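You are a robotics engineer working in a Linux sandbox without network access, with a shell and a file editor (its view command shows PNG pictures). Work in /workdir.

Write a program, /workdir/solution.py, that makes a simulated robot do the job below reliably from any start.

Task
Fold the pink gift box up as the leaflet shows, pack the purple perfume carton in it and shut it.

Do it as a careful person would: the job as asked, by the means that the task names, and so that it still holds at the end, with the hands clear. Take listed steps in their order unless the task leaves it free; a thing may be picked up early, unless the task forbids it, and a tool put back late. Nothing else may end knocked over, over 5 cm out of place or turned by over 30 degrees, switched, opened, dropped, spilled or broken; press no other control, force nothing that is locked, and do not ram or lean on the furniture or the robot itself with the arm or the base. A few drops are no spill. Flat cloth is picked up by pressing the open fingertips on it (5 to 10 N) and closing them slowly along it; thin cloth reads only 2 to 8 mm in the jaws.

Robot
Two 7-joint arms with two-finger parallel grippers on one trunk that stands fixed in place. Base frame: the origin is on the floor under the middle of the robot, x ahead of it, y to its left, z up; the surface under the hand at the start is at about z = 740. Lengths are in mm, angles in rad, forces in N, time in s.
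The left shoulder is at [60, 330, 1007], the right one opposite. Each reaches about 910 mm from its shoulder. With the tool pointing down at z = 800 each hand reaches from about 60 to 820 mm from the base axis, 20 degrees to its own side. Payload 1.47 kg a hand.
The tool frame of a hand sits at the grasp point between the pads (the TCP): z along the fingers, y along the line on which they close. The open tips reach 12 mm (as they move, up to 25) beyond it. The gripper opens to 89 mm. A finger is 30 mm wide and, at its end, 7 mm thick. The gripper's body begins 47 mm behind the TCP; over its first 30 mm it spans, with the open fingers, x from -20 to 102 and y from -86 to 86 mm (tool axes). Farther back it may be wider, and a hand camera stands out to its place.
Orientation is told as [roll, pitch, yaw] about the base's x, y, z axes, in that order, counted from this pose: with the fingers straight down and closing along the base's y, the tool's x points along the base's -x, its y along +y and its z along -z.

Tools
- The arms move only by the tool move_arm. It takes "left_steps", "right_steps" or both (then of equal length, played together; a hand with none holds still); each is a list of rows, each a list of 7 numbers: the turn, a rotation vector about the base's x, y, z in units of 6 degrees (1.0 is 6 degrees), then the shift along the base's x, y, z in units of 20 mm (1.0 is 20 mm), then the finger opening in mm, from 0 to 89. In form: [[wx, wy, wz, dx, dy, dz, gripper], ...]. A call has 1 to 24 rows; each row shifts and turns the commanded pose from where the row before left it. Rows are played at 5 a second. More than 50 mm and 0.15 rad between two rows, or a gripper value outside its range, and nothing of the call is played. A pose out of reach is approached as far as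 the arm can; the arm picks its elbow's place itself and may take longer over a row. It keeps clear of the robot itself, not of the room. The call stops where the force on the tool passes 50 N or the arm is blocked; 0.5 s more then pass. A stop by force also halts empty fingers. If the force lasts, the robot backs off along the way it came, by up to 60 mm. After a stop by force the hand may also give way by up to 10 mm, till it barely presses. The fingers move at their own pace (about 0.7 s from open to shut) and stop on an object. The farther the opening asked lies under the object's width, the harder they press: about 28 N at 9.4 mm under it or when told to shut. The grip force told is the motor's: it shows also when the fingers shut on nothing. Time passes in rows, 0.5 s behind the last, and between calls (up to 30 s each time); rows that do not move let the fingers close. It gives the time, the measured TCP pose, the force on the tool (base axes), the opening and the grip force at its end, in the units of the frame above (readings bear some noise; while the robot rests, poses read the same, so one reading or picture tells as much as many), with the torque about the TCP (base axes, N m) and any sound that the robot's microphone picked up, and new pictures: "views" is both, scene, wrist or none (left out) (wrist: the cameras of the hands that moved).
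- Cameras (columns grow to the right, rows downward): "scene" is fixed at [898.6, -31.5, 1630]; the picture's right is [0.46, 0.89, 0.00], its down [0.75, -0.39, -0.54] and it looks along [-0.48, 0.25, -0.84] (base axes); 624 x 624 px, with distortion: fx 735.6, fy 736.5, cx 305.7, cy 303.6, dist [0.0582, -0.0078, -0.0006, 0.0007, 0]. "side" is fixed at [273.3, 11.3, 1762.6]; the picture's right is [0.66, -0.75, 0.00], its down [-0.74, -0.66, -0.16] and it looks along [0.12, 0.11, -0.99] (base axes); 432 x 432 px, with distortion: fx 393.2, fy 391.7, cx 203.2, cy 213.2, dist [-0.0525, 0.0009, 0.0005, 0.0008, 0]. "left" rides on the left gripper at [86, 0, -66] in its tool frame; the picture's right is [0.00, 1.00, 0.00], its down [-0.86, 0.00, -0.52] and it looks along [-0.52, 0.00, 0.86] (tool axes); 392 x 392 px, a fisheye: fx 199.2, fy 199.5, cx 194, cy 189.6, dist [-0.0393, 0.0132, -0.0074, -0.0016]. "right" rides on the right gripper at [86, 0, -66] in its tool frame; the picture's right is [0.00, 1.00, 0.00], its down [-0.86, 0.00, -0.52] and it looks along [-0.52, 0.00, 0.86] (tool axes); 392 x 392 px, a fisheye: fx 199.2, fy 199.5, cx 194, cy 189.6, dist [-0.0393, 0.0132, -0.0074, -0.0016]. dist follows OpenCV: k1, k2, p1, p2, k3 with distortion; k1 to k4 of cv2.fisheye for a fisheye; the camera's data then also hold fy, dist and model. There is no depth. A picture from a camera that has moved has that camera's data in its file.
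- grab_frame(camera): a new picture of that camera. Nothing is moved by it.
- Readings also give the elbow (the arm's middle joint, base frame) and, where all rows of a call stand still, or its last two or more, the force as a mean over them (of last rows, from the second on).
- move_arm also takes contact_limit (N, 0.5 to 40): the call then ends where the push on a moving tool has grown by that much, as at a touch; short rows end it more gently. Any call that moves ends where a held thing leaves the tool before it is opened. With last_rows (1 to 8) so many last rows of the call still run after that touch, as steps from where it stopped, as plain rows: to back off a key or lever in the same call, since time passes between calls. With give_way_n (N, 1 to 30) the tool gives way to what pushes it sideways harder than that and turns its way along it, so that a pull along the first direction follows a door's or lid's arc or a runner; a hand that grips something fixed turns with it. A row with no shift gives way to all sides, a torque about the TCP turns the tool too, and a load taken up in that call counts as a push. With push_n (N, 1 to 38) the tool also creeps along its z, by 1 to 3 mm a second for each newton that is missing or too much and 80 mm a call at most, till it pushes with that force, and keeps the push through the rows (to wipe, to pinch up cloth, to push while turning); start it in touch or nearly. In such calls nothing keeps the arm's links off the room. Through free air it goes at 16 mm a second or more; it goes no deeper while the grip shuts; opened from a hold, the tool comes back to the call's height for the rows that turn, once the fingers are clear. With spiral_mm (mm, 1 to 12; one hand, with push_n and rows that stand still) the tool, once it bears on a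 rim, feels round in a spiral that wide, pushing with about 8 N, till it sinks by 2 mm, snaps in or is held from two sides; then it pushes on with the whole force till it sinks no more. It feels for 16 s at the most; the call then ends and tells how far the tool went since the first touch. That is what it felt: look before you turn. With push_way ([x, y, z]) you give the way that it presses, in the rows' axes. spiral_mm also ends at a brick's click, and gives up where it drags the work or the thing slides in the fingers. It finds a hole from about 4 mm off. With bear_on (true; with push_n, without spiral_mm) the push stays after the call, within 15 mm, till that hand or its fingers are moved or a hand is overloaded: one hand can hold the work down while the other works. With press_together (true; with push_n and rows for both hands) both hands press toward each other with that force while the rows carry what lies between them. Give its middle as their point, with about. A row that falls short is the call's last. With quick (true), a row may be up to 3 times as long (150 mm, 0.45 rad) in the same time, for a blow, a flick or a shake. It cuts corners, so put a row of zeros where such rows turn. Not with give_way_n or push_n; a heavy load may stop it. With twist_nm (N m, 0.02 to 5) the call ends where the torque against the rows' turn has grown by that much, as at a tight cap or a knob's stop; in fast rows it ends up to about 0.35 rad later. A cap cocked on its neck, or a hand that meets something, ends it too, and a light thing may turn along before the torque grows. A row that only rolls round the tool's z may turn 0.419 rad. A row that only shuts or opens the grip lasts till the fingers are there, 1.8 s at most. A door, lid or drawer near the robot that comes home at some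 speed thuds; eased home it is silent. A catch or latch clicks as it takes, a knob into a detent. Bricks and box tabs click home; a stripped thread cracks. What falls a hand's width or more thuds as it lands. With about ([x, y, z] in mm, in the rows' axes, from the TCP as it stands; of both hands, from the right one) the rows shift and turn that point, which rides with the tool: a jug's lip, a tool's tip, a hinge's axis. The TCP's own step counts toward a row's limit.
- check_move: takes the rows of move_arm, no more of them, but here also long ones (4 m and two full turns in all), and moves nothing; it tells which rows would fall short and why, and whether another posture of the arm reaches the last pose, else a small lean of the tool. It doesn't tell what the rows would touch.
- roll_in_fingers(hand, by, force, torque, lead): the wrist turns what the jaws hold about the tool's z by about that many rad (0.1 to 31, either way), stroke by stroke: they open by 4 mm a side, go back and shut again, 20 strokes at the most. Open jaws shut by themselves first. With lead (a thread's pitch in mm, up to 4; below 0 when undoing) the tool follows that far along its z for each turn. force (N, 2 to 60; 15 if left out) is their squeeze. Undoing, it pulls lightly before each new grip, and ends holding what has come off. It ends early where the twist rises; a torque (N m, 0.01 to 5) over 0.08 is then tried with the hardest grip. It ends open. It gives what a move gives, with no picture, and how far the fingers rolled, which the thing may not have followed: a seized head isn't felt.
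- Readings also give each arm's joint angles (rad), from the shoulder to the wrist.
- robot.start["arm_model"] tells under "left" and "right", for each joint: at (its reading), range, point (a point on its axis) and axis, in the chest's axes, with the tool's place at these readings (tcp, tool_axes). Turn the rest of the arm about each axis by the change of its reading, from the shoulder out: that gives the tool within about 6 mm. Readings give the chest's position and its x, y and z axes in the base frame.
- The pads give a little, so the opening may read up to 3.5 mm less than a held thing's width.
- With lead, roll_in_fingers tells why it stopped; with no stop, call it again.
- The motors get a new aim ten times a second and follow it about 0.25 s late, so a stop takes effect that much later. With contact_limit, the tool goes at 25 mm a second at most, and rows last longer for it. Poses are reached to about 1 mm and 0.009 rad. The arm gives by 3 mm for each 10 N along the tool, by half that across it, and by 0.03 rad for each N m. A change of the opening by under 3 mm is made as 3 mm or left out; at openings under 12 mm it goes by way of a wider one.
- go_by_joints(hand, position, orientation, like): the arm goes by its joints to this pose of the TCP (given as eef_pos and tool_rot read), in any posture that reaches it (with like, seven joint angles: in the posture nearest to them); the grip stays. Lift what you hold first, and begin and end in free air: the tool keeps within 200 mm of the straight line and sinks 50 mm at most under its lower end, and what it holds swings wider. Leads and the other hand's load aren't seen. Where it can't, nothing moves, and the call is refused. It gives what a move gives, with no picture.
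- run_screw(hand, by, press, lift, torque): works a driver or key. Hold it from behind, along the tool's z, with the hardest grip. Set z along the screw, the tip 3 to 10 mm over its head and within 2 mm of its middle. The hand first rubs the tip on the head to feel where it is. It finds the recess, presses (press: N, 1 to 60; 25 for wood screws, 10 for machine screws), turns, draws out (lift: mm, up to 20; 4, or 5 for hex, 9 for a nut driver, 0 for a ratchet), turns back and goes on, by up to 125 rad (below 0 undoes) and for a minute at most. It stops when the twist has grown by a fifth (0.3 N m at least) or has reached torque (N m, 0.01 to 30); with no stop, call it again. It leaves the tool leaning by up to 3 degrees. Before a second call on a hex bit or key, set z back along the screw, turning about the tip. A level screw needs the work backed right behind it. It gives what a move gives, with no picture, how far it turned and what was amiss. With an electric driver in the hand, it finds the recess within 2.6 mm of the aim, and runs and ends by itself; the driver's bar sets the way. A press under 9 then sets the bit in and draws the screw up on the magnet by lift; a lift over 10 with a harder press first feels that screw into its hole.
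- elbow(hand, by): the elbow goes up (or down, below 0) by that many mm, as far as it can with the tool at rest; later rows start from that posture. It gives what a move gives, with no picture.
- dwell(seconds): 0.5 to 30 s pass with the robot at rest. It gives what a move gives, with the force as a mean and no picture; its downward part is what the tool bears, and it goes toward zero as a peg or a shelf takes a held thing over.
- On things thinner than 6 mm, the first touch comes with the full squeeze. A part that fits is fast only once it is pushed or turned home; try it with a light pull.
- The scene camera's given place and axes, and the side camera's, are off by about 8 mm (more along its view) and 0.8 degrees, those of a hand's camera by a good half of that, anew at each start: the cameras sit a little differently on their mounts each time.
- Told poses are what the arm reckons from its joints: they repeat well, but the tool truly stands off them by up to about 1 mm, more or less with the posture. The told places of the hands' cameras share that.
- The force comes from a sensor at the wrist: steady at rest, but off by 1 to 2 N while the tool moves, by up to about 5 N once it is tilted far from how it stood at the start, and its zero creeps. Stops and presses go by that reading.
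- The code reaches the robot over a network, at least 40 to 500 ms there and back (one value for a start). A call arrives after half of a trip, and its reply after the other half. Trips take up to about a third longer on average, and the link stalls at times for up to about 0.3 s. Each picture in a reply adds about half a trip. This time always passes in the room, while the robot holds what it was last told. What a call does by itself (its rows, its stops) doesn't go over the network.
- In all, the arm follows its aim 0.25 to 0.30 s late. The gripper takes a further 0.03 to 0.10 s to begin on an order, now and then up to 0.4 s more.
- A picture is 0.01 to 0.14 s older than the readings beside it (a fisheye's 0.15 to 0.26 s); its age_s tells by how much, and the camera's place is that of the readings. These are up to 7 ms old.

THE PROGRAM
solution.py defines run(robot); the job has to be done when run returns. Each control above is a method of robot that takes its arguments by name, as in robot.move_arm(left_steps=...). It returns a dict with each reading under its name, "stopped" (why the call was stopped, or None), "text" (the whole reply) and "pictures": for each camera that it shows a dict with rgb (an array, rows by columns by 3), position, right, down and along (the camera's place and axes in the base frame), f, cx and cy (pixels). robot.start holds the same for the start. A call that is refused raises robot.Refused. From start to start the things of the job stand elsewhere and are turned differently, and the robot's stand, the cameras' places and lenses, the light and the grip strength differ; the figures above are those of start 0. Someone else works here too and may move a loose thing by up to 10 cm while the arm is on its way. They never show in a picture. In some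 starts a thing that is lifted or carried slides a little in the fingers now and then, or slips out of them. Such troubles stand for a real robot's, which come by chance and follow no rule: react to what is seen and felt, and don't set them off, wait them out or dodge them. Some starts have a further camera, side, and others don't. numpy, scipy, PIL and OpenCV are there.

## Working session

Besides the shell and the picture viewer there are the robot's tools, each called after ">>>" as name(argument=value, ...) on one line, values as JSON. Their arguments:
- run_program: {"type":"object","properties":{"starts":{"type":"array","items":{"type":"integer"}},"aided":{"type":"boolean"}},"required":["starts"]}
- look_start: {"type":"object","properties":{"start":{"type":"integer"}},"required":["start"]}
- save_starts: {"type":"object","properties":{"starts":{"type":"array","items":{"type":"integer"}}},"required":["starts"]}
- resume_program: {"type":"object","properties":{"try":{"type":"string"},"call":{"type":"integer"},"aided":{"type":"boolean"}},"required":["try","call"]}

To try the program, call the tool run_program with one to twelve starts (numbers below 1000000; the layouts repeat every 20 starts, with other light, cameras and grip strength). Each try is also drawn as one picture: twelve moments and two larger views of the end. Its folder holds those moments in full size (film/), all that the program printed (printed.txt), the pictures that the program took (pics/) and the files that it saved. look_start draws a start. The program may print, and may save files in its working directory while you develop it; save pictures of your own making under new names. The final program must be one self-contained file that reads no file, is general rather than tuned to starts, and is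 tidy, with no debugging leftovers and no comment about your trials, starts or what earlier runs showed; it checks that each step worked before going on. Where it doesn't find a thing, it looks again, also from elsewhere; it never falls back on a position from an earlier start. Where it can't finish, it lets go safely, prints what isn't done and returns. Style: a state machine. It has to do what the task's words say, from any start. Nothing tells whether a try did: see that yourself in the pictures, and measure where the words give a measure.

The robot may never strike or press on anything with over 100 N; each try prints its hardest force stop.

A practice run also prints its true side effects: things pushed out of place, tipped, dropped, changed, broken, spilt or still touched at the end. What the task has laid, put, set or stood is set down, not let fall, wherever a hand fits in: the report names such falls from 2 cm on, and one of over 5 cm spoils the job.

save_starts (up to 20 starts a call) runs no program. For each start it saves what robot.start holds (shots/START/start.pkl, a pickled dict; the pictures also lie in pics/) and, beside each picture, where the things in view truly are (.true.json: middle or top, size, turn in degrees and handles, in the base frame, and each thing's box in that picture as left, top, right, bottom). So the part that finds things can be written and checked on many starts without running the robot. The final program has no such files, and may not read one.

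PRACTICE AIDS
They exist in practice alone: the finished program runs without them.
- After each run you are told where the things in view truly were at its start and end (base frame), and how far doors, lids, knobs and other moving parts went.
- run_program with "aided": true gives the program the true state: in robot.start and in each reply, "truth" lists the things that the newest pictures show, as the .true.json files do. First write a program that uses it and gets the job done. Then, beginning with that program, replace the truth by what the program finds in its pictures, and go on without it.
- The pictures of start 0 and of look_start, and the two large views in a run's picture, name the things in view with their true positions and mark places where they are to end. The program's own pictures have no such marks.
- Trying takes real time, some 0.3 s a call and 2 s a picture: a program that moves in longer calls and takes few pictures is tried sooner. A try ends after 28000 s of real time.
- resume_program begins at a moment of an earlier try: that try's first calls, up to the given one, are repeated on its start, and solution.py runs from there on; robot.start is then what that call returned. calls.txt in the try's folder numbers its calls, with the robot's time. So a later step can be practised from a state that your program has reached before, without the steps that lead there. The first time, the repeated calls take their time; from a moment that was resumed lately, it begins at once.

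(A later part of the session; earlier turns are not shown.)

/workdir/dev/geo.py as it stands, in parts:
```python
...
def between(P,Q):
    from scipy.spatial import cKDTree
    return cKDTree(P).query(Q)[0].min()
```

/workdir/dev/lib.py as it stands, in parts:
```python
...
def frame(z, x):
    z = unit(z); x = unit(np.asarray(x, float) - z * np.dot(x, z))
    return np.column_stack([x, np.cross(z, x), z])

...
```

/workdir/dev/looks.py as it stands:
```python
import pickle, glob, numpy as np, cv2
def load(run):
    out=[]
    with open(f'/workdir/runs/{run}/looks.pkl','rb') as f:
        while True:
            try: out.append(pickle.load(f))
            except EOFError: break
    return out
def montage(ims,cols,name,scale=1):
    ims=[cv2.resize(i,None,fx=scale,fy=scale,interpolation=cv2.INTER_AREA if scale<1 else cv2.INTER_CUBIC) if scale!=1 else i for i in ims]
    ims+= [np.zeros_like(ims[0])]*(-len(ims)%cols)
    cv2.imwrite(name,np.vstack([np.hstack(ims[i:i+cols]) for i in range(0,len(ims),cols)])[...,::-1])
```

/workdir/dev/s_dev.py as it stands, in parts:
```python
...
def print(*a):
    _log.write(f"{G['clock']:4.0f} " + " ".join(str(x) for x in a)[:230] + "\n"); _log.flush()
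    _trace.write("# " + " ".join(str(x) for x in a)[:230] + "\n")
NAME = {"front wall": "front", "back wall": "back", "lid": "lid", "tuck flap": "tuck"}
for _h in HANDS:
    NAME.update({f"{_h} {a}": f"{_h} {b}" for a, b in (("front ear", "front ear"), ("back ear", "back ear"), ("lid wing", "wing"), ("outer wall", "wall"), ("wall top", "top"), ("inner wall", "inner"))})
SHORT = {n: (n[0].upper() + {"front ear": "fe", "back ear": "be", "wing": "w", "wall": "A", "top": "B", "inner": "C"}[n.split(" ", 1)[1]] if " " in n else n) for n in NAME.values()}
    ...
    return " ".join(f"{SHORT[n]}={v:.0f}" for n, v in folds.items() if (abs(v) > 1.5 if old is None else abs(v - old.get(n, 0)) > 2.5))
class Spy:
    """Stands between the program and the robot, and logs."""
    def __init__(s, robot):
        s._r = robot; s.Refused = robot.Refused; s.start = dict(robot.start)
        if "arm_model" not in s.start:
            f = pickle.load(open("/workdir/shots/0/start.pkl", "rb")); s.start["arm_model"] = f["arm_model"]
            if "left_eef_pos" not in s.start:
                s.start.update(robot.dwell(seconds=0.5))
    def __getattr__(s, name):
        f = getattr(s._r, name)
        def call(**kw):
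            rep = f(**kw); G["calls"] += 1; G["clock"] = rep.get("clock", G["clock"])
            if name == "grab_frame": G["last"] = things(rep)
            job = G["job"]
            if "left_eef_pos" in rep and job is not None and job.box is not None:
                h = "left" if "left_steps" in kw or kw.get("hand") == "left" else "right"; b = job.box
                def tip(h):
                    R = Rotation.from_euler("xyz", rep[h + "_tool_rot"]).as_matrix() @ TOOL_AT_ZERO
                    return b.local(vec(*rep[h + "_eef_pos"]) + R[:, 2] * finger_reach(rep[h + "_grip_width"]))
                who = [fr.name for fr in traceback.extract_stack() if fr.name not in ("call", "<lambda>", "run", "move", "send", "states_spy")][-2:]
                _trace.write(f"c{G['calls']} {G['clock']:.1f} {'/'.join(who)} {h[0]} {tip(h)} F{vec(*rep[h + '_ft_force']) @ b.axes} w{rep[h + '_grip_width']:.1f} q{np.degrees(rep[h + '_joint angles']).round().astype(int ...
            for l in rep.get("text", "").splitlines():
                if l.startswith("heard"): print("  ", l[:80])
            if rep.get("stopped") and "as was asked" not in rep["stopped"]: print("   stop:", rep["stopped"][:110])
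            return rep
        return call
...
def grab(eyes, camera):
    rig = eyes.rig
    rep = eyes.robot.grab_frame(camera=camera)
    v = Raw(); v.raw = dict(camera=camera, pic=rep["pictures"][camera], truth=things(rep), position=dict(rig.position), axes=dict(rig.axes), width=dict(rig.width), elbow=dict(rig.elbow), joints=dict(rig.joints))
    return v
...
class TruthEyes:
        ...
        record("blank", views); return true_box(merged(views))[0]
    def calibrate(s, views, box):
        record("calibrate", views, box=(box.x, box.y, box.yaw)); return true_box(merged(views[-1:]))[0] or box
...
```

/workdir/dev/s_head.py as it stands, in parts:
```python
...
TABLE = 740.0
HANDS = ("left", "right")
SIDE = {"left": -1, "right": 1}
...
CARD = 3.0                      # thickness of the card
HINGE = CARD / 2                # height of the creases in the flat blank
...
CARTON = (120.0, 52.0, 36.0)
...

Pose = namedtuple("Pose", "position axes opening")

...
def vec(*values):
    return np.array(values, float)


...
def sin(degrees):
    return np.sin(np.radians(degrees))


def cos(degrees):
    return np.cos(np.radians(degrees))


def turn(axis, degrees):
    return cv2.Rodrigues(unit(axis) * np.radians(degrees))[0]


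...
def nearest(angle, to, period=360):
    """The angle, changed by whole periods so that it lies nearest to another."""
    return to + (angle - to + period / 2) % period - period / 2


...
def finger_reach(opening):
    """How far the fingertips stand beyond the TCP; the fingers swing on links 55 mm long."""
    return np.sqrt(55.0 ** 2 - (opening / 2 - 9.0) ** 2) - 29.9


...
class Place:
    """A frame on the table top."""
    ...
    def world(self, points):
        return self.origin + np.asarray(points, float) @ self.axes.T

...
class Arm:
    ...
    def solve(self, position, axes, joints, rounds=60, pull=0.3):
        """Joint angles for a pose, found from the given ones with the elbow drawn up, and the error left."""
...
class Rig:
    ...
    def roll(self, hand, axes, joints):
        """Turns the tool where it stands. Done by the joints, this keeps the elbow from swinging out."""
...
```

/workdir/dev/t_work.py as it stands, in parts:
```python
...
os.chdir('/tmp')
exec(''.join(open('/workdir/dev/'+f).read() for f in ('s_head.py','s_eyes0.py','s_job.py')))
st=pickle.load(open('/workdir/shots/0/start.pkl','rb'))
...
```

View /tmp/m.png

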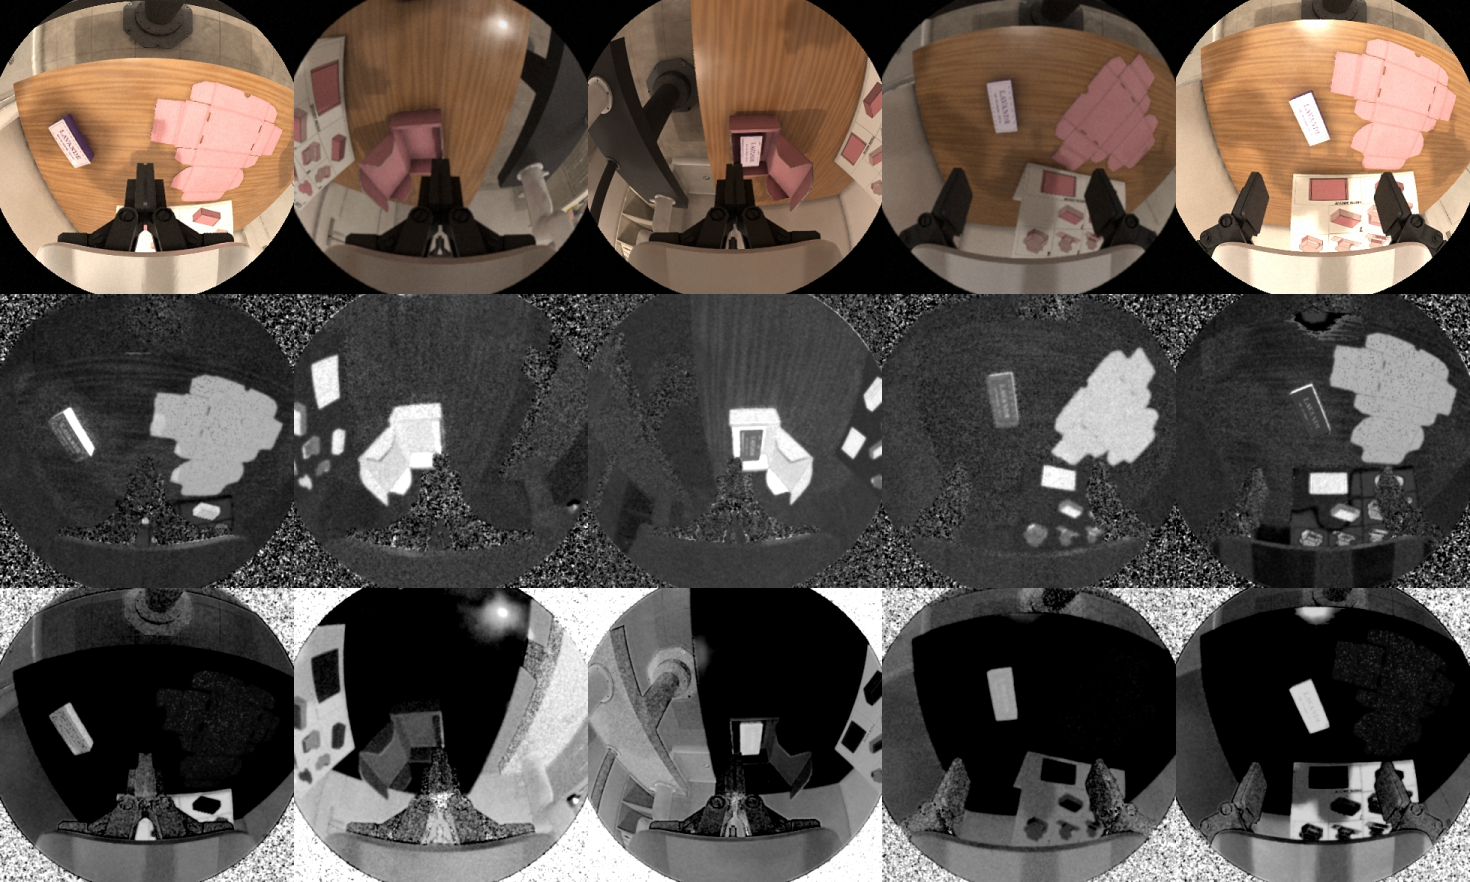

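```bash
cd /workdir && cat > dev/s_eyes.py <<'E'


# ---------------------------------------------------------------------------------------------- the box's shape

# A panel hangs on its parent by a crease that lies so far from the base's middle, in the direction outward.
# Its outline is that in the flat blank; span is the range in which its fold is looked for.
Panel = namedtuple("Panel", "parent outward distance span outline")


def blank_panels():
    def mirrored(*half):
        return [*half, *((-x, y) for x, y in reversed(half))]

    panels = {
        "base": Panel(None, Y, 0, None, mirrored((93.2, -54), (93.2, 54))),
        "front": Panel("base", -Y, 54, (0, 120), mirrored((90, -107.3), (90, -54))),
        "back": Panel("base", Y, 54, (0, 120), mirrored((90, 54), (90, 107))),
        "lid": Panel("back", Y, 107, (-60, 92), mirrored((82, 107), (82, 211.6))),
        "tuck": Panel("lid", Y, 211.6, (-20, 110), mirrored((82, 211.6), (82, 245), (70, 258))),
    }
    ear = ((90, 57), (135, 57), (139.5, 62), (139.5, 89.5), (115, 104), (90, 105))
    wing = ((82, 112), (100, 116), (114, 127), (123, 141), (126.7, 157), (126.7, 190), (82, 208))
    for hand, s in SIDE.items():
        for name, parent, span, outline in (
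                ("front ear", "front", (-60, 120), [(x, -y) for x, y in ear]),
                ("back ear", "back", (-60, 120), ear),
                ("wing", "lid", (-20, 120), wing),
                ("wall", "base", (0, 90), ((93.2, -55.5), (146.3, -55.5), (146.3, 55.5), (93.2, 55.5))),
                ("top", f"{hand} wall", (0, 94), ((146.3, -52), (153.2, -52), (153.2, 52), (146.3, 52))),
                ("inner", f"{hand} top", (0, 100), ((153.2, -51.3), (204.6, -48.5), (204.6, 48.5), (153.2, 51.3)))):
            panels[f"{hand} {name}"] = Panel(parent, X * s, outline[0][0], span, [(s * x, y) for x, y in outline])
    return panels


PANELS = blank_panels()
FLAPS = list(PANELS)[1:]
OUTLINES = np.array([[(*corner, 0) for corner in (panel.outline + panel.outline[-1:] * 8)[:8]]
                     for panel in PANELS.values()], float)


def box_shape(box, folds):
    """The corners of all panels and the panels' normals, in the base frame."""
    frames = {"base": (box.axes, box.world((0, 0, HINGE)))}
    for name in FLAPS:
        parent, outward, distance = PANELS[name][:3]
        axes, origin = frames[parent]
        fold = turn((outward[1], -outward[0], 0), folds[name])
        frames[name] = axes @ fold, origin + axes @ (outward - fold @ outward) * distance
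    axes, origins = (np.array(part) for part in zip(*frames.values()))
    return OUTLINES @ axes.transpose(0, 2, 1) + origins[:, None], axes[:, :, 2]


def hanging_on(flaps):
    """Marks the panels that move with these flaps."""
    moving = {}
    for name, panel in PANELS.items():
        moving[name] = name in flaps or moving.get(panel.parent, False)
    return np.array(list(moving.values()))


def edge_samples(spacing=5.0):
    """Points along all outlines, each as its panel, the corners that it lies between, and how far between."""
    samples = []
    for panel, outline in enumerate(OUTLINES):
        for corner in range(8):
            count = int(np.linalg.norm(outline[(corner + 1) % 8] - outline[corner]) / spacing)
            samples += [(panel, corner, (corner + 1) % 8, (i + 0.5) / count) for i in range(count)]
    panel, first, second, part = np.array(samples).T
    return panel.astype(int), first.astype(int), second.astype(int), part[:, None]


EDGE_PANEL, EDGE_FROM, EDGE_TO, EDGE_PART = edge_samples()


def edge_points(corners):
    return corners[EDGE_PANEL, EDGE_FROM] * (1 - EDGE_PART) + corners[EDGE_PANEL, EDGE_TO] * EDGE_PART


def face_points(corners, spacing=16.0):
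    """Points spread evenly over these panels."""
    points = []
    for outline in corners:
        middle = np.unique(outline, axis=0).mean(0)
        for a, b in zip(outline, np.roll(outline, -1, 0)):
            count = round(np.linalg.norm(np.cross(a - middle, b - middle)) / 2 / spacing ** 2)
            points += [middle + np.sqrt((i + 0.5) / count) * (a + (b - a) * ((i * 0.618 + 0.5) % 1) - middle)
                       for i in range(count)]
    return np.array(points)


# ---------------------------------------------------------------------------------------------- seeing

def hand_blocks(opening):
    """Corners of blocks that enclose a hand, in its tool frame."""
    tip, half = finger_reach(opening), opening / 2
    blocks = [[(x, s * y, z) for x in (-17, 17) for ys, z in sections for y in ys] for s in (-1, 1) for sections in (
        (((half - 1, half + 12), tip + 1), ((half - 1, half + 14), tip - 36)),
        (((half - 1, half + 14), tip - 36), ((0, half + 45), tip - 62)),
        (((0, half + 45), tip - 62), ((0, half + 45), -60)))]
    for xs, y, zs in (((-38, 38), 54, (-50, -160)), ((-45, 45), 45, (-160, -330)), ((30, 106), 26, (-44, -130))):
        blocks.append([(x, s * y, z) for x in xs for s in (-1, 1) for z in zs])
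    return np.array(blocks, float)


class View:
    """A picture of a hand camera, sorted into pink card, white print and what the hands may hide."""

    def __init__(self, hand, picture, rig, mount):
        self.hand = hand
        self.told = vec(*picture["position"]), np.array([picture[axis] for axis in ("right", "down", "along")]).T
        self.focus, self.centre = vec(picture["f"], picture["fy"]), vec(picture["cx"], picture["cy"])
        self.angles = np.linspace(0, 1.4, 300)
        self.radii = self.angles * np.polyval([*picture["dist"][::-1], 1], self.angles ** 2)
        self.set_mount(mount)

        red, green, blue = picture["rgb"].astype(np.float32).transpose(2, 0, 1)
        red = np.where((red > 251) & (green < 222), np.maximum(red, 1.42 * green), red)     # red burns out first
        red, green, blue = (cv2.GaussianBlur(channel, (0, 0), 0.6) + 2 for channel in (red, green, blue))
        light = (red + green + blue) / 3
        self.dye = 0.43 * red + 0.57 * blue - green              # none in wood or in grey, however they are lit
        self.pink = np.clip((self.dye / light - 0.035) / 0.08, 0, 1)
        self.shade = np.log(light)
        self.known = (self.clear_of_hands(light.shape, rig) & (light > 0.13 * np.percentile(light, 85))).astype(np.float32)
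        blueness = np.log(blue / red)
        seen = self.known > 0
        wood = seen & (blueness < np.percentile(blueness[seen], 25))
        blueness -= np.median(blueness[wood])
        self.purple = ((blueness > 0.7) & (self.pink > 0.5)) * self.known
        self.white = (np.clip((blueness - 0.3) / 0.15, 0, 1) * np.clip((0.15 - self.dye / light) / 0.04, 0, 1)
                      * np.clip(light / np.median(light[wood]) * 2 - 1.5, 0, 1))

    def set_mount(self, mount):
        """Corrects the camera's told place by a shift along its own axes and a turn about them."""
        position, axes = self.told
        self.position, self.axes = position + axes @ mount[:3], axes @ cv2.Rodrigues(np.radians(mount[3:]))[0]

    def project(self, points):
        local = (points - self.position) @ self.axes
        across = np.hypot(local[..., 0], local[..., 1]) + 1e-9
        radius = np.interp(np.arctan2(across, local[..., 2]), self.angles, self.radii)
        return local[..., :2] * (radius / across)[..., None] * self.focus + self.centre

    def rays(self, pixels):
        flat = (pixels - self.centre) / self.focus
        radius = np.linalg.norm(flat, axis=-1, keepdims=True) + 1e-9
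        angle = np.interp(radius, self.radii, self.angles)
        return np.concatenate([flat / radius * np.sin(angle), np.cos(angle)], -1) @ self.axes.T

    def clear_of_hands(self, size, rig):
        rows, columns = np.indices(size)
        clear = (np.hypot(columns - self.centre[0], rows - self.centre[1]) < 0.96 * self.focus[0]).astype(np.uint8)
        clear[rows > self.centre[1] + 0.53 * self.focus[1]] = 0                             # the hand's own body
        for hand in HANDS:
            blocks = hand_blocks(max(rig.width[hand], 0.0))[:4 + 5 * (hand != self.hand) or None]
            blocks = hand_blocks(max(rig.width[hand], 0.0))[:6 if hand == self.hand else 9]
            for block in blocks @ rig.axes[hand].T + rig.position[hand]:
                points = np.concatenate([(block[:, None] * t + block * (1 - t)).reshape(-1, 3) for t in (0.25, 0.5)])
                points = points[(points - self.position) @ self.axes[:, 2] > 5]
                if len(points) > 2:
                    cv2.fillConvexPoly(clear, cv2.convexHull(self.project(points).round().astype(np.int32)), 0)
        return cv2.erode(clear, np.ones((5, 5), np.uint8)) > 0

    def read(self, image, pixels):
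        flat = pixels.reshape(len(pixels), -1, 2).astype(np.float32)
        return cv2.remap(image.astype(np.float32), flat, None, cv2.INTER_LINEAR).reshape(pixels.shape[:-1])

    def faces(self, shape):
        """The corners of the panels' faces that are turned toward the camera."""
        corners, normals = shape
        toward = np.sign(((self.position - corners[:, 0]) * normals).sum(-1, keepdims=True))
        return corners + (normals * toward * CARD / 2)[:, None]

    def depths(self, rays, shape):
        """How far each ray goes to each panel; endlessly far where it misses."""
        spokes, normals = self.faces(shape) - self.position, shape[1]
        sides = np.cross(spokes, np.roll(spokes, -1, 1))
        sides *= np.sign((sides.sum(1) * spokes.mean(1)).sum(-1))[:, None, None]
        hit = (sides.astype(np.float32) @ rays.T.astype(np.float32)).min(1) >= -1e-3
        return np.where(hit, (spokes[:, 0] * normals).sum(-1, keepdims=True) / (normals @ rays.T + 1e-9), np.inf)

    def find_edges(self, shape, panels, reach):
        """Looks for the end of the pink, within reach (pixels) of where these panels bound the box's outline.

        Returns how many edge samples should show, and for those that do: which they are, the direction across
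        the edge, the edge's place in that direction, and how uncertain that is.
        """
        faces = self.faces(shape)
        points = edge_points(faces)
        along = faces[EDGE_PANEL, EDGE_TO] - faces[EDGE_PANEL, EDGE_FROM]
        pixels = self.project(points)
        across = (self.project(points + along * 0.01) - pixels) @ vec((0, 1), (-1, 0))
        across /= np.linalg.norm(across, axis=-1, keepdims=True) + 1e-9
        inward = self.project(points + (faces.mean(1)[EDGE_PANEL] - points) * 0.01) - pixels
        across *= -np.sign((across * inward).sum(-1, keepdims=True))

        probes = pixels[:, None] + across[:, None] * vec(-3.5, -1, 1, 4)[:, None]
        covered = np.isfinite(self.depths(self.rays(probes.reshape(-1, 2)), shape).min(0)).reshape(-1, 4)
        due = panels[EDGE_PANEL] & (covered == (True, True, False, False)).all(1)
        due = np.flatnonzero(due & (self.read(self.known, probes).min(1) > 0.5))
        if not len(due):
            return 0, due, across[due], np.zeros(0), np.zeros(0)

        offsets = np.arange(-reach - 4, reach + 4.1, 0.5)
        lines = pixels[due, None] + across[due, None] * offsets[:, None]
        pink, dye, known = (np.lib.stride_tricks.sliding_window_view(self.read(image, lines), 17, 1)
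                            for image in (self.pink, self.dye, self.known))
        step = (pink[..., 3:8].mean(-1) - pink[..., 9:14].mean(-1)) * (known[..., 2:15].min(-1) > 0.5)
        best = (step - 0.15 * np.abs(offsets[8:-8]) / reach).argmax(1)
        step, dye = step[np.arange(len(due)), best], dye[np.arange(len(due)), best]
        inner, outer = dye[:, :4].mean(1, keepdims=True), dye[:, 13:].mean(1, keepdims=True)
        share = np.clip((dye[:, 3:14] - outer) / np.maximum(inner - outer, 1e-3), 0, 1)
        found = (step > 0.45) & ((inner - outer)[:, 0] > 3)
        place = (across[due] * pixels[due]).sum(-1) + offsets[8 + best] + (share.sum(1) - 5.5) / 2
        noise = np.hypot(0.4, 0.6 * self.focus[0] / np.linalg.norm(points[due] - self.position, axis=-1))
        return len(due), due[found], across[due][found], place[found], noise[found]


def locate(views, images, points, weights, guess, span, yaws, step):
    """Tries a pattern of weighted points at all places within span of a guess; returns the best and its score."""
    shifts = int(span / step)
    size = shifts + int(np.linalg.norm(points[:, :2], axis=1).max() / step) + 2
    grid = np.moveaxis(np.mgrid[-size:size + 1, -size:size + 1, :1][..., 0], 0, -1) * step + guess.origin
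    heights = np.round(points[:, 2] / 12) * 12
    layers = {z: sum(view.read(image * view.known, view.project(grid + Z * z)) for view, image in zip(views, images))
              for z in set(heights)}
    distance = np.linalg.norm((grid - guess.origin)[size - shifts:size + shifts + 1, size - shifts:size + shifts + 1], axis=-1)
    best = None, -np.inf
    for yaw in yaws:
        cells = np.round((points @ turn(Z, yaw).T)[:, :2] / step).astype(int) + size - shifts
        score = sum(weight * layers[z][i:i + 2 * shifts + 1, j:j + 2 * shifts + 1]
                    for (i, j), z, weight in zip(cells, heights, weights))
        score = score / np.abs(weights).sum() - 0.04 * distance / span - 0.02 * abs(yaw - guess.yaw) / np.ptp(yaws)
        i, j = np.unravel_index(score.argmax(), score.shape)
        if score[i, j] > best[1]:
            best = Place(guess.x + (i - shifts) * step, guess.y + (j - shifts) * step, nearest(yaw, -90)), score[i, j]
    return best


class Eyes:
    """Finds the box and the carton in the hand cameras' pictures."""

    def __init__(self, robot, rig):
        self.robot, self.rig = robot, rig
        self.mounts = {hand: np.zeros(6) for hand in HANDS}

    def views(self, hands=HANDS):
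        self.rig.read(self.robot.dwell(seconds=0.5))
        return [View(hand, self.robot.grab_frame(camera=hand)["pictures"][hand], self.rig, self.mounts[hand])
                for hand in hands]

    def place_roughly(self, views, guess, folds, panels, span, turns):
        points = face_points(box_shape(Place(0, 0, 0), folds)[0][panels]) - Z * TABLE
        yaws = guess.yaw + np.arange(-turns, turns + 1, 4.0)
        return locate(views, [2 * view.pink - 1 for view in views], points, np.ones(len(points)), guess, span, yaws, 4.0)[0]

    def fit_edges(self, views, box, folds, panels, leeway, mount_leeway=np.zeros(6)):
        """Fits the box's place, and the folds and camera mounts within their leeway, to the edges in the views.

        Returns place, folds and mounts, and for each view how many edge samples should show and how many fit.
        """
        start = np.r_[box.x, box.y, box.yaw, [folds[name] for name in FLAPS], *self.mounts.values()]
        scale = np.r_[30, 30, 10, [leeway.get(name, 0) for name in FLAPS], mount_leeway, mount_leeway]
        free = np.flatnonzero(scale)

        def unpack(state):
            return Place(*state[:3]), dict(zip(FLAPS, state[3:-12])), dict(zip(HANDS, state[-12:].reshape(2, 6)))

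        def shape_of(state):
            place, angles, mounts = unpack(state)
            for view in views:
                view.set_mount(mounts[view.hand])
            return box_shape(place, angles)

        def errors(state):
            shape = shape_of(state)
            return [((view.project(edge_points(view.faces(shape))[samples]) * across).sum(-1) - place) / noise
                    for view, (_, samples, across, place, noise) in zip(views, edges)]

        state = start
        for reach, tolerance in ((10, 10), (8, 5), (5, 3), (4, 2), (3, 1.5), (3, 1.5)):
            shape = shape_of(state)
            edges = [view.find_edges(shape, panels, reach) for view in views]
            error = np.concatenate(errors(state))
            slopes = np.array([(np.concatenate(errors(state + np.eye(len(state))[i] * scale[i] * 0.01)) - error) / 0.01
                               for i in free])
            offset, change = (state - start)[free] / scale[free], np.zeros(len(free))
            for _ in range(4):
                weights = 0.25 / (1 + ((error + change @ slopes) / tolerance) ** 2) ** 2    # neighbours err together
                change = -np.linalg.solve(slopes * weights @ slopes.T + np.eye(len(free)),
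                                          slopes * weights @ error + offset)
            state = state.copy()
            state[free] += change * scale[free]
        counts = np.array([(edge[0], (np.abs(error) < 2.5).sum()) for edge, error in zip(edges, errors(state))])
        return *unpack(state), counts

    def scan_folds(self, views, box, folds, before):
        """Tries each flap that may have moved at all its angles, from how it should stand and from how it stood."""
        moving = hanging_on(before)
        pixels = np.moveaxis(np.mgrid[1:392:3, 1:392:3], 0, -1).reshape(-1, 2).astype(float)
        samples = []
        for view in views:
            toward = box.world((0, 40, 60)) - view.position
            rays = view.rays(pixels)
            near = rays @ toward > np.sqrt(max(toward @ toward - 240 ** 2, 0)) - 1e-9 * 0
            keep = near & (view.read(view.known, pixels[None])[0] > 0.5)
            corners, normals = box_shape(box, folds)
            depths = view.depths(rays[keep], (corners[~moving], normals[~moving]))
            samples.append((view, rays[keep], depths.min(0), np.flatnonzero(~moving)[depths.argmin(0)],
                            *(view.read(image, pixels[None, keep])[0] for image in (view.pink, view.shade)),
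                            np.clip(np.linalg.norm(toward) / 350, 0.3, 1) ** 2))

        def misfit(angles):
            """Pink outside the box and the want of it inside, and uneven shade within each panel."""
            corners, normals = box_shape(box, angles)
            total = sum(min(abs(angles[name] - folds[name]), 30) for name in before) * 0.1
            for view, rays, depth, panel, pink, shade, weight in samples:
                depths = view.depths(rays, (corners[moving], normals[moving]))
                panel = np.where(depths.min(0) < depth, np.flatnonzero(moving)[depths.argmin(0)], panel)
                covered = np.isfinite(np.minimum(depths.min(0), depth))
                count, first, second = (np.bincount(panel, pink * covered * shade ** power) for power in range(3))
                total += weight * (np.abs(pink - covered).sum() + 4 * (second - first ** 2 / (count + 1e-9)).sum())
            return total

        def descend(angles):
            for coarse in (True, True, False):
                for name in (name for name in FLAPS if name in before):
                    low, high = PANELS[name].span
                    trials = np.linspace(low, high, 19) if coarse else np.clip(angles[name] + vec(-4, -2, 2, 4), low, high)
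                    angles = min([angles, *({**angles, name: angle} for angle in trials)], key=misfit)
            return angles

        return min(descend(folds), descend({**folds, **before}), key=misfit)

    def find_blank(self, views, guess):
        """The flat blank's place, anywhere on the table, or None."""
        flat, panels = dict.fromkeys(FLAPS, 0.0), hanging_on({"base"})
        box = self.place_roughly(views, guess, flat, panels, 320, 180)
        box, _, _, counts = self.fit_edges(views, box, flat, panels, {}, vec(4, 4, 4, 0.5, 0.5, 0.5))
        due, fitting = counts.sum(0)
        return box if fitting > max(0.7 * due, 120) else None

    def calibrate(self, views, box):
        """Learns the cameras' mounts from many views of the flat blank; returns its place, or None."""
        box, _, mounts, counts = self.fit_edges(views, box, dict.fromkeys(FLAPS, 0.0), hanging_on({"base"}), {},
                                                vec(4, 4, 4, 0.5, 0.5, 0.5))
        self.counts = counts
        if any(fitting < 0.6 * due for due, fitting in counts):
            return None
        self.mounts = mounts
        return box

    def fit_box(self, views, box, folds, before):
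        """The box's place and folds, or None. Flaps that may have moved are given with their earlier angles."""
        still = ~hanging_on(before)
        box = self.place_roughly(views, box, folds, still, 130, 40)
        leeway = {name: 0.3 if name.endswith("top") else 2.0 for name in FLAPS}
        box, folds, _, _ = self.fit_edges(views, box, folds, still, leeway)
        if before:
            folds = self.scan_folds(views, box, folds, before)
        box, folds, _, counts = self.fit_edges(views, box, folds, hanging_on({"base"}), leeway)
        self.counts = counts
        due, fitting = counts.sum(0)
        return (box, folds) if fitting > max(0.6 * due, 40) else None

    def find_carton(self, views, guess):
        """The carton's place, by its white top with purple about it, or None."""
        length, width, height = CARTON
        top = np.mgrid[-1:1:15j, -1:1:7j].reshape(2, -1).T * vec(length / 2 - 3, width / 2 - 3)
        rim = np.mgrid[-1:1:17j, -1:1:9j].reshape(2, -1).T
        rim = rim[np.abs(rim).max(1) == 1] * vec(length / 2 + 5, width / 2 + 5)
        points = np.c_[np.vstack([top, rim]), np.full(len(top) + len(rim), height)]
        weights = np.r_[np.full(len(top), 1 / len(top)), np.full(len(rim), -1 / len(rim))]
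        images = [2 * view.white - 1 for view in views]
        place, _ = locate(views, images, points, weights, guess, 330, guess.yaw + np.arange(-90, 90, 6.0), 4.0)
        place, _ = locate(views, images, points, weights, place, 10, place.yaw + np.arange(-8, 9, 1.0), 1.0)
        around = place.world(np.c_[top * 1.4, np.full(len(top), height / 2)])
        self.counts = []
        for view, image in zip(views, images):
            pixels = view.project(place.world(points))[None]
            score = view.read(image * view.known, pixels)[0] @ weights / 2
            purple = view.read(view.purple, view.project(around)[None]).mean()
            self.counts.append((round(float(score), 2), round(float(purple), 3)))
        if any(score > 0.55 for score, purple in self.counts):
            return place
        return None
E
cat > dev/ev.py <<'E'
"""offline helpers for the vision"""
import sys,os,glob,time; sys.path.insert(0,'/workdir/dev')
from looks import *
exec(open('/workdir/dev/s_head.py').read()+open('/workdir/dev/s_eyes.py').read())
_d=open('/workdir/dev/s_dev.py').read(); exec(_d[_d.index('NAME = {'):_d.index('class Spy')])
np.set_printoptions(precision=1,suppress=True,linewidth=180)
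class R: pass
def mkview(raw,eyes):
    r=R(); r.position,r.axes,r.width=raw['position'],raw['axes'],raw['width']
    v=View(raw['camera'],raw['pic'],r,eyes.mounts[raw['camera']]); v.rgb=raw['pic']['rgb']; return v
def overlay(v,box,folds,zoom=2,crop=None):
    im=np.clip(v.rgb*(170/np.percentile(v.rgb,90)),0,255); im[v.known<0.5]=im[v.known<0.5]*0.6+np.array([0,0,60])
    im=cv2.resize(im.astype(np.uint8),None,fx=zoom,fy=zoom,interpolation=cv2.INTER_CUBIC)
    sh=box_shape(box,folds); P=edge_points(v.faces(sh)); uv=v.project(P)
    d=v.depths(v.rays(uv),sh).min(0); vis=d>np.linalg.norm(P-v.position,axis=1)-4
    n,s,ac,pl,no=v.find_edges(sh,hanging_on({'base'}),4); e=((uv[s]*ac).sum(-1)-pl)/no
    col={i:((0,255,0) if abs(x)<2.5 else (255,0,0)) for i,x in zip(s,e)}
    for i in np.flatnonzero(vis): cv2.circle(im,tuple(int(x) for x in (uv[i]+.5)*zoom-.5),1,col.get(i,(255,255,0)),-1)
    if crop: x0,y0,w=crop; im=im[y0*zoom:(y0+w)*zoom,x0*zoom:(x0+w)*zoom]
    return im
def calibrated(L):
    eyes=Eyes(None,None); c=[l for l in L if l['kind']=='calibrate'][-1]; i=L.index(c) if False else [k for k,l in enumerate(L) if l is c][0]
    raws=c['views']+(L[i+1]['views'] if len(c['views'])==8 else [])
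    rest=[mkview(r,eyes) for r in raws[-2:]]
    b=eyes.find_blank(rest,Place(490,100,-90)); views=[mkview(r,eyes) for r in raws]
    b2=eyes.calibrate(views,b)
    return eyes,b,b2,views
E
cat > /tmp/t.py <<'E'
exec(open('/workdir/dev/ev.py').read())
for run in sorted(glob.glob('/workdir/runs/06[34]*')):
    L=load(os.path.basename(run)); t=time.time(); eyes,b,b2,views=calibrated(L); T=L[2]['truth']['pink gift box']
    print(run[-7:],T['centre'][:2],T['yaw'],vec(b.x,b.y,b.yaw),b2 and vec(b2.x,b2.y,b2.yaw),(eyes.counts[:,1]/eyes.counts[:,0]*100).astype(int),f'{time.time()-t:.0f}s'); print('    ',*[f"{m[:3]} {np.round(m[3:]*10).astype(int)}" for m in eyes.mounts.values()])
flat=dict.fromkeys(FLAPS,0.)
montage([overlay(v,b2,flat) for v in (views[0],views[1],views[7],views[9])],2,'/tmp/m.png')
E
python3 /tmp/t.py
```

```text
_start0 [391.0, 222.0] -70.0 [392.7 220.5 -69.8] [391.8 221.9 -69.4] [90 85 84 83 90 85 90 88 90 91] 1s
     [-1.4 -3.5  1.7] [ 2  5 -1] [ 2.1  2.4 -3.7] [-1  6 -2]
_start1 [429.0, 80.0] 27.0 [428.4  83.7  27.3] [429.3  80.   27. ] [82 86 84 83 83 82 85 84 83 90] 1s
     [-5.3  1.4  2.6] [-1  1 -1] [ 0.7 -1.8 -6.5] [ 0 -5  2]
start12 [496.0, 246.0] -108.0 [ 494.5  242.8 -107.9] [ 496.1  245.6 -108.1] [88 80 85 76 80 79 91 70 91 90] 1s
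     [-0.8  4.4 -4.6] [1 4 4] [ 2.3 -2.5  5.2] [-2 -1 -5]
_start3 [475.0, 142.0] -97.0 [473.7 140.3 -97.5] [475.1 142.3 -97.3] [81 83 86 83 89 84 87 83 93 93] 1s
     [-0.7 -2.4  3.4] [-2  6 -1] [1.7 2.  1. ] [4 2 0]
start14 [479.0, 66.0] -34.0 [480.3  59.6 -34.4] [479.5  66.5 -34.8] [86 88 84 83 88 84 84 89 87 91] 1s
     [ 1.9  1.2 -5.9] [-3 -3  2] [1.3 4.1 9.7] [-4 -3  1]
start15 [364.0, -49.0] -97.0 [363.5 -49.7 -97.2] [364.2 -49.3 -97.1] [88 82 86 82 90 82 86 82 90 88] 1s
     [ 1.  -0.8  1.2] [ 3  2 -2] [0.8 0.1 4.1] [ 4  0 -2]
start18 [392.0, 183.0] -118.0 [ 396.   180.8 -117.5] [ 392.3  182.5 -117.5] [86 81 82 83 90 83 84 80 92 83] 1s
     [-1.9  5.7 -2.8] [ 0 -1 -4] [3.5 5.5 1.5] [-5  5  5]
_start7 [462.0, 150.0] -96.0 [462.9 150.1 -96. ] [462.  150.4 -96.1] [88 81 84 83 90 84 85 81 91 90] 1s
     [-0.3 -0.8 -0.7] [3 4 4] [ 2.8 -2.1 -0.7] [-2  2  4]
```

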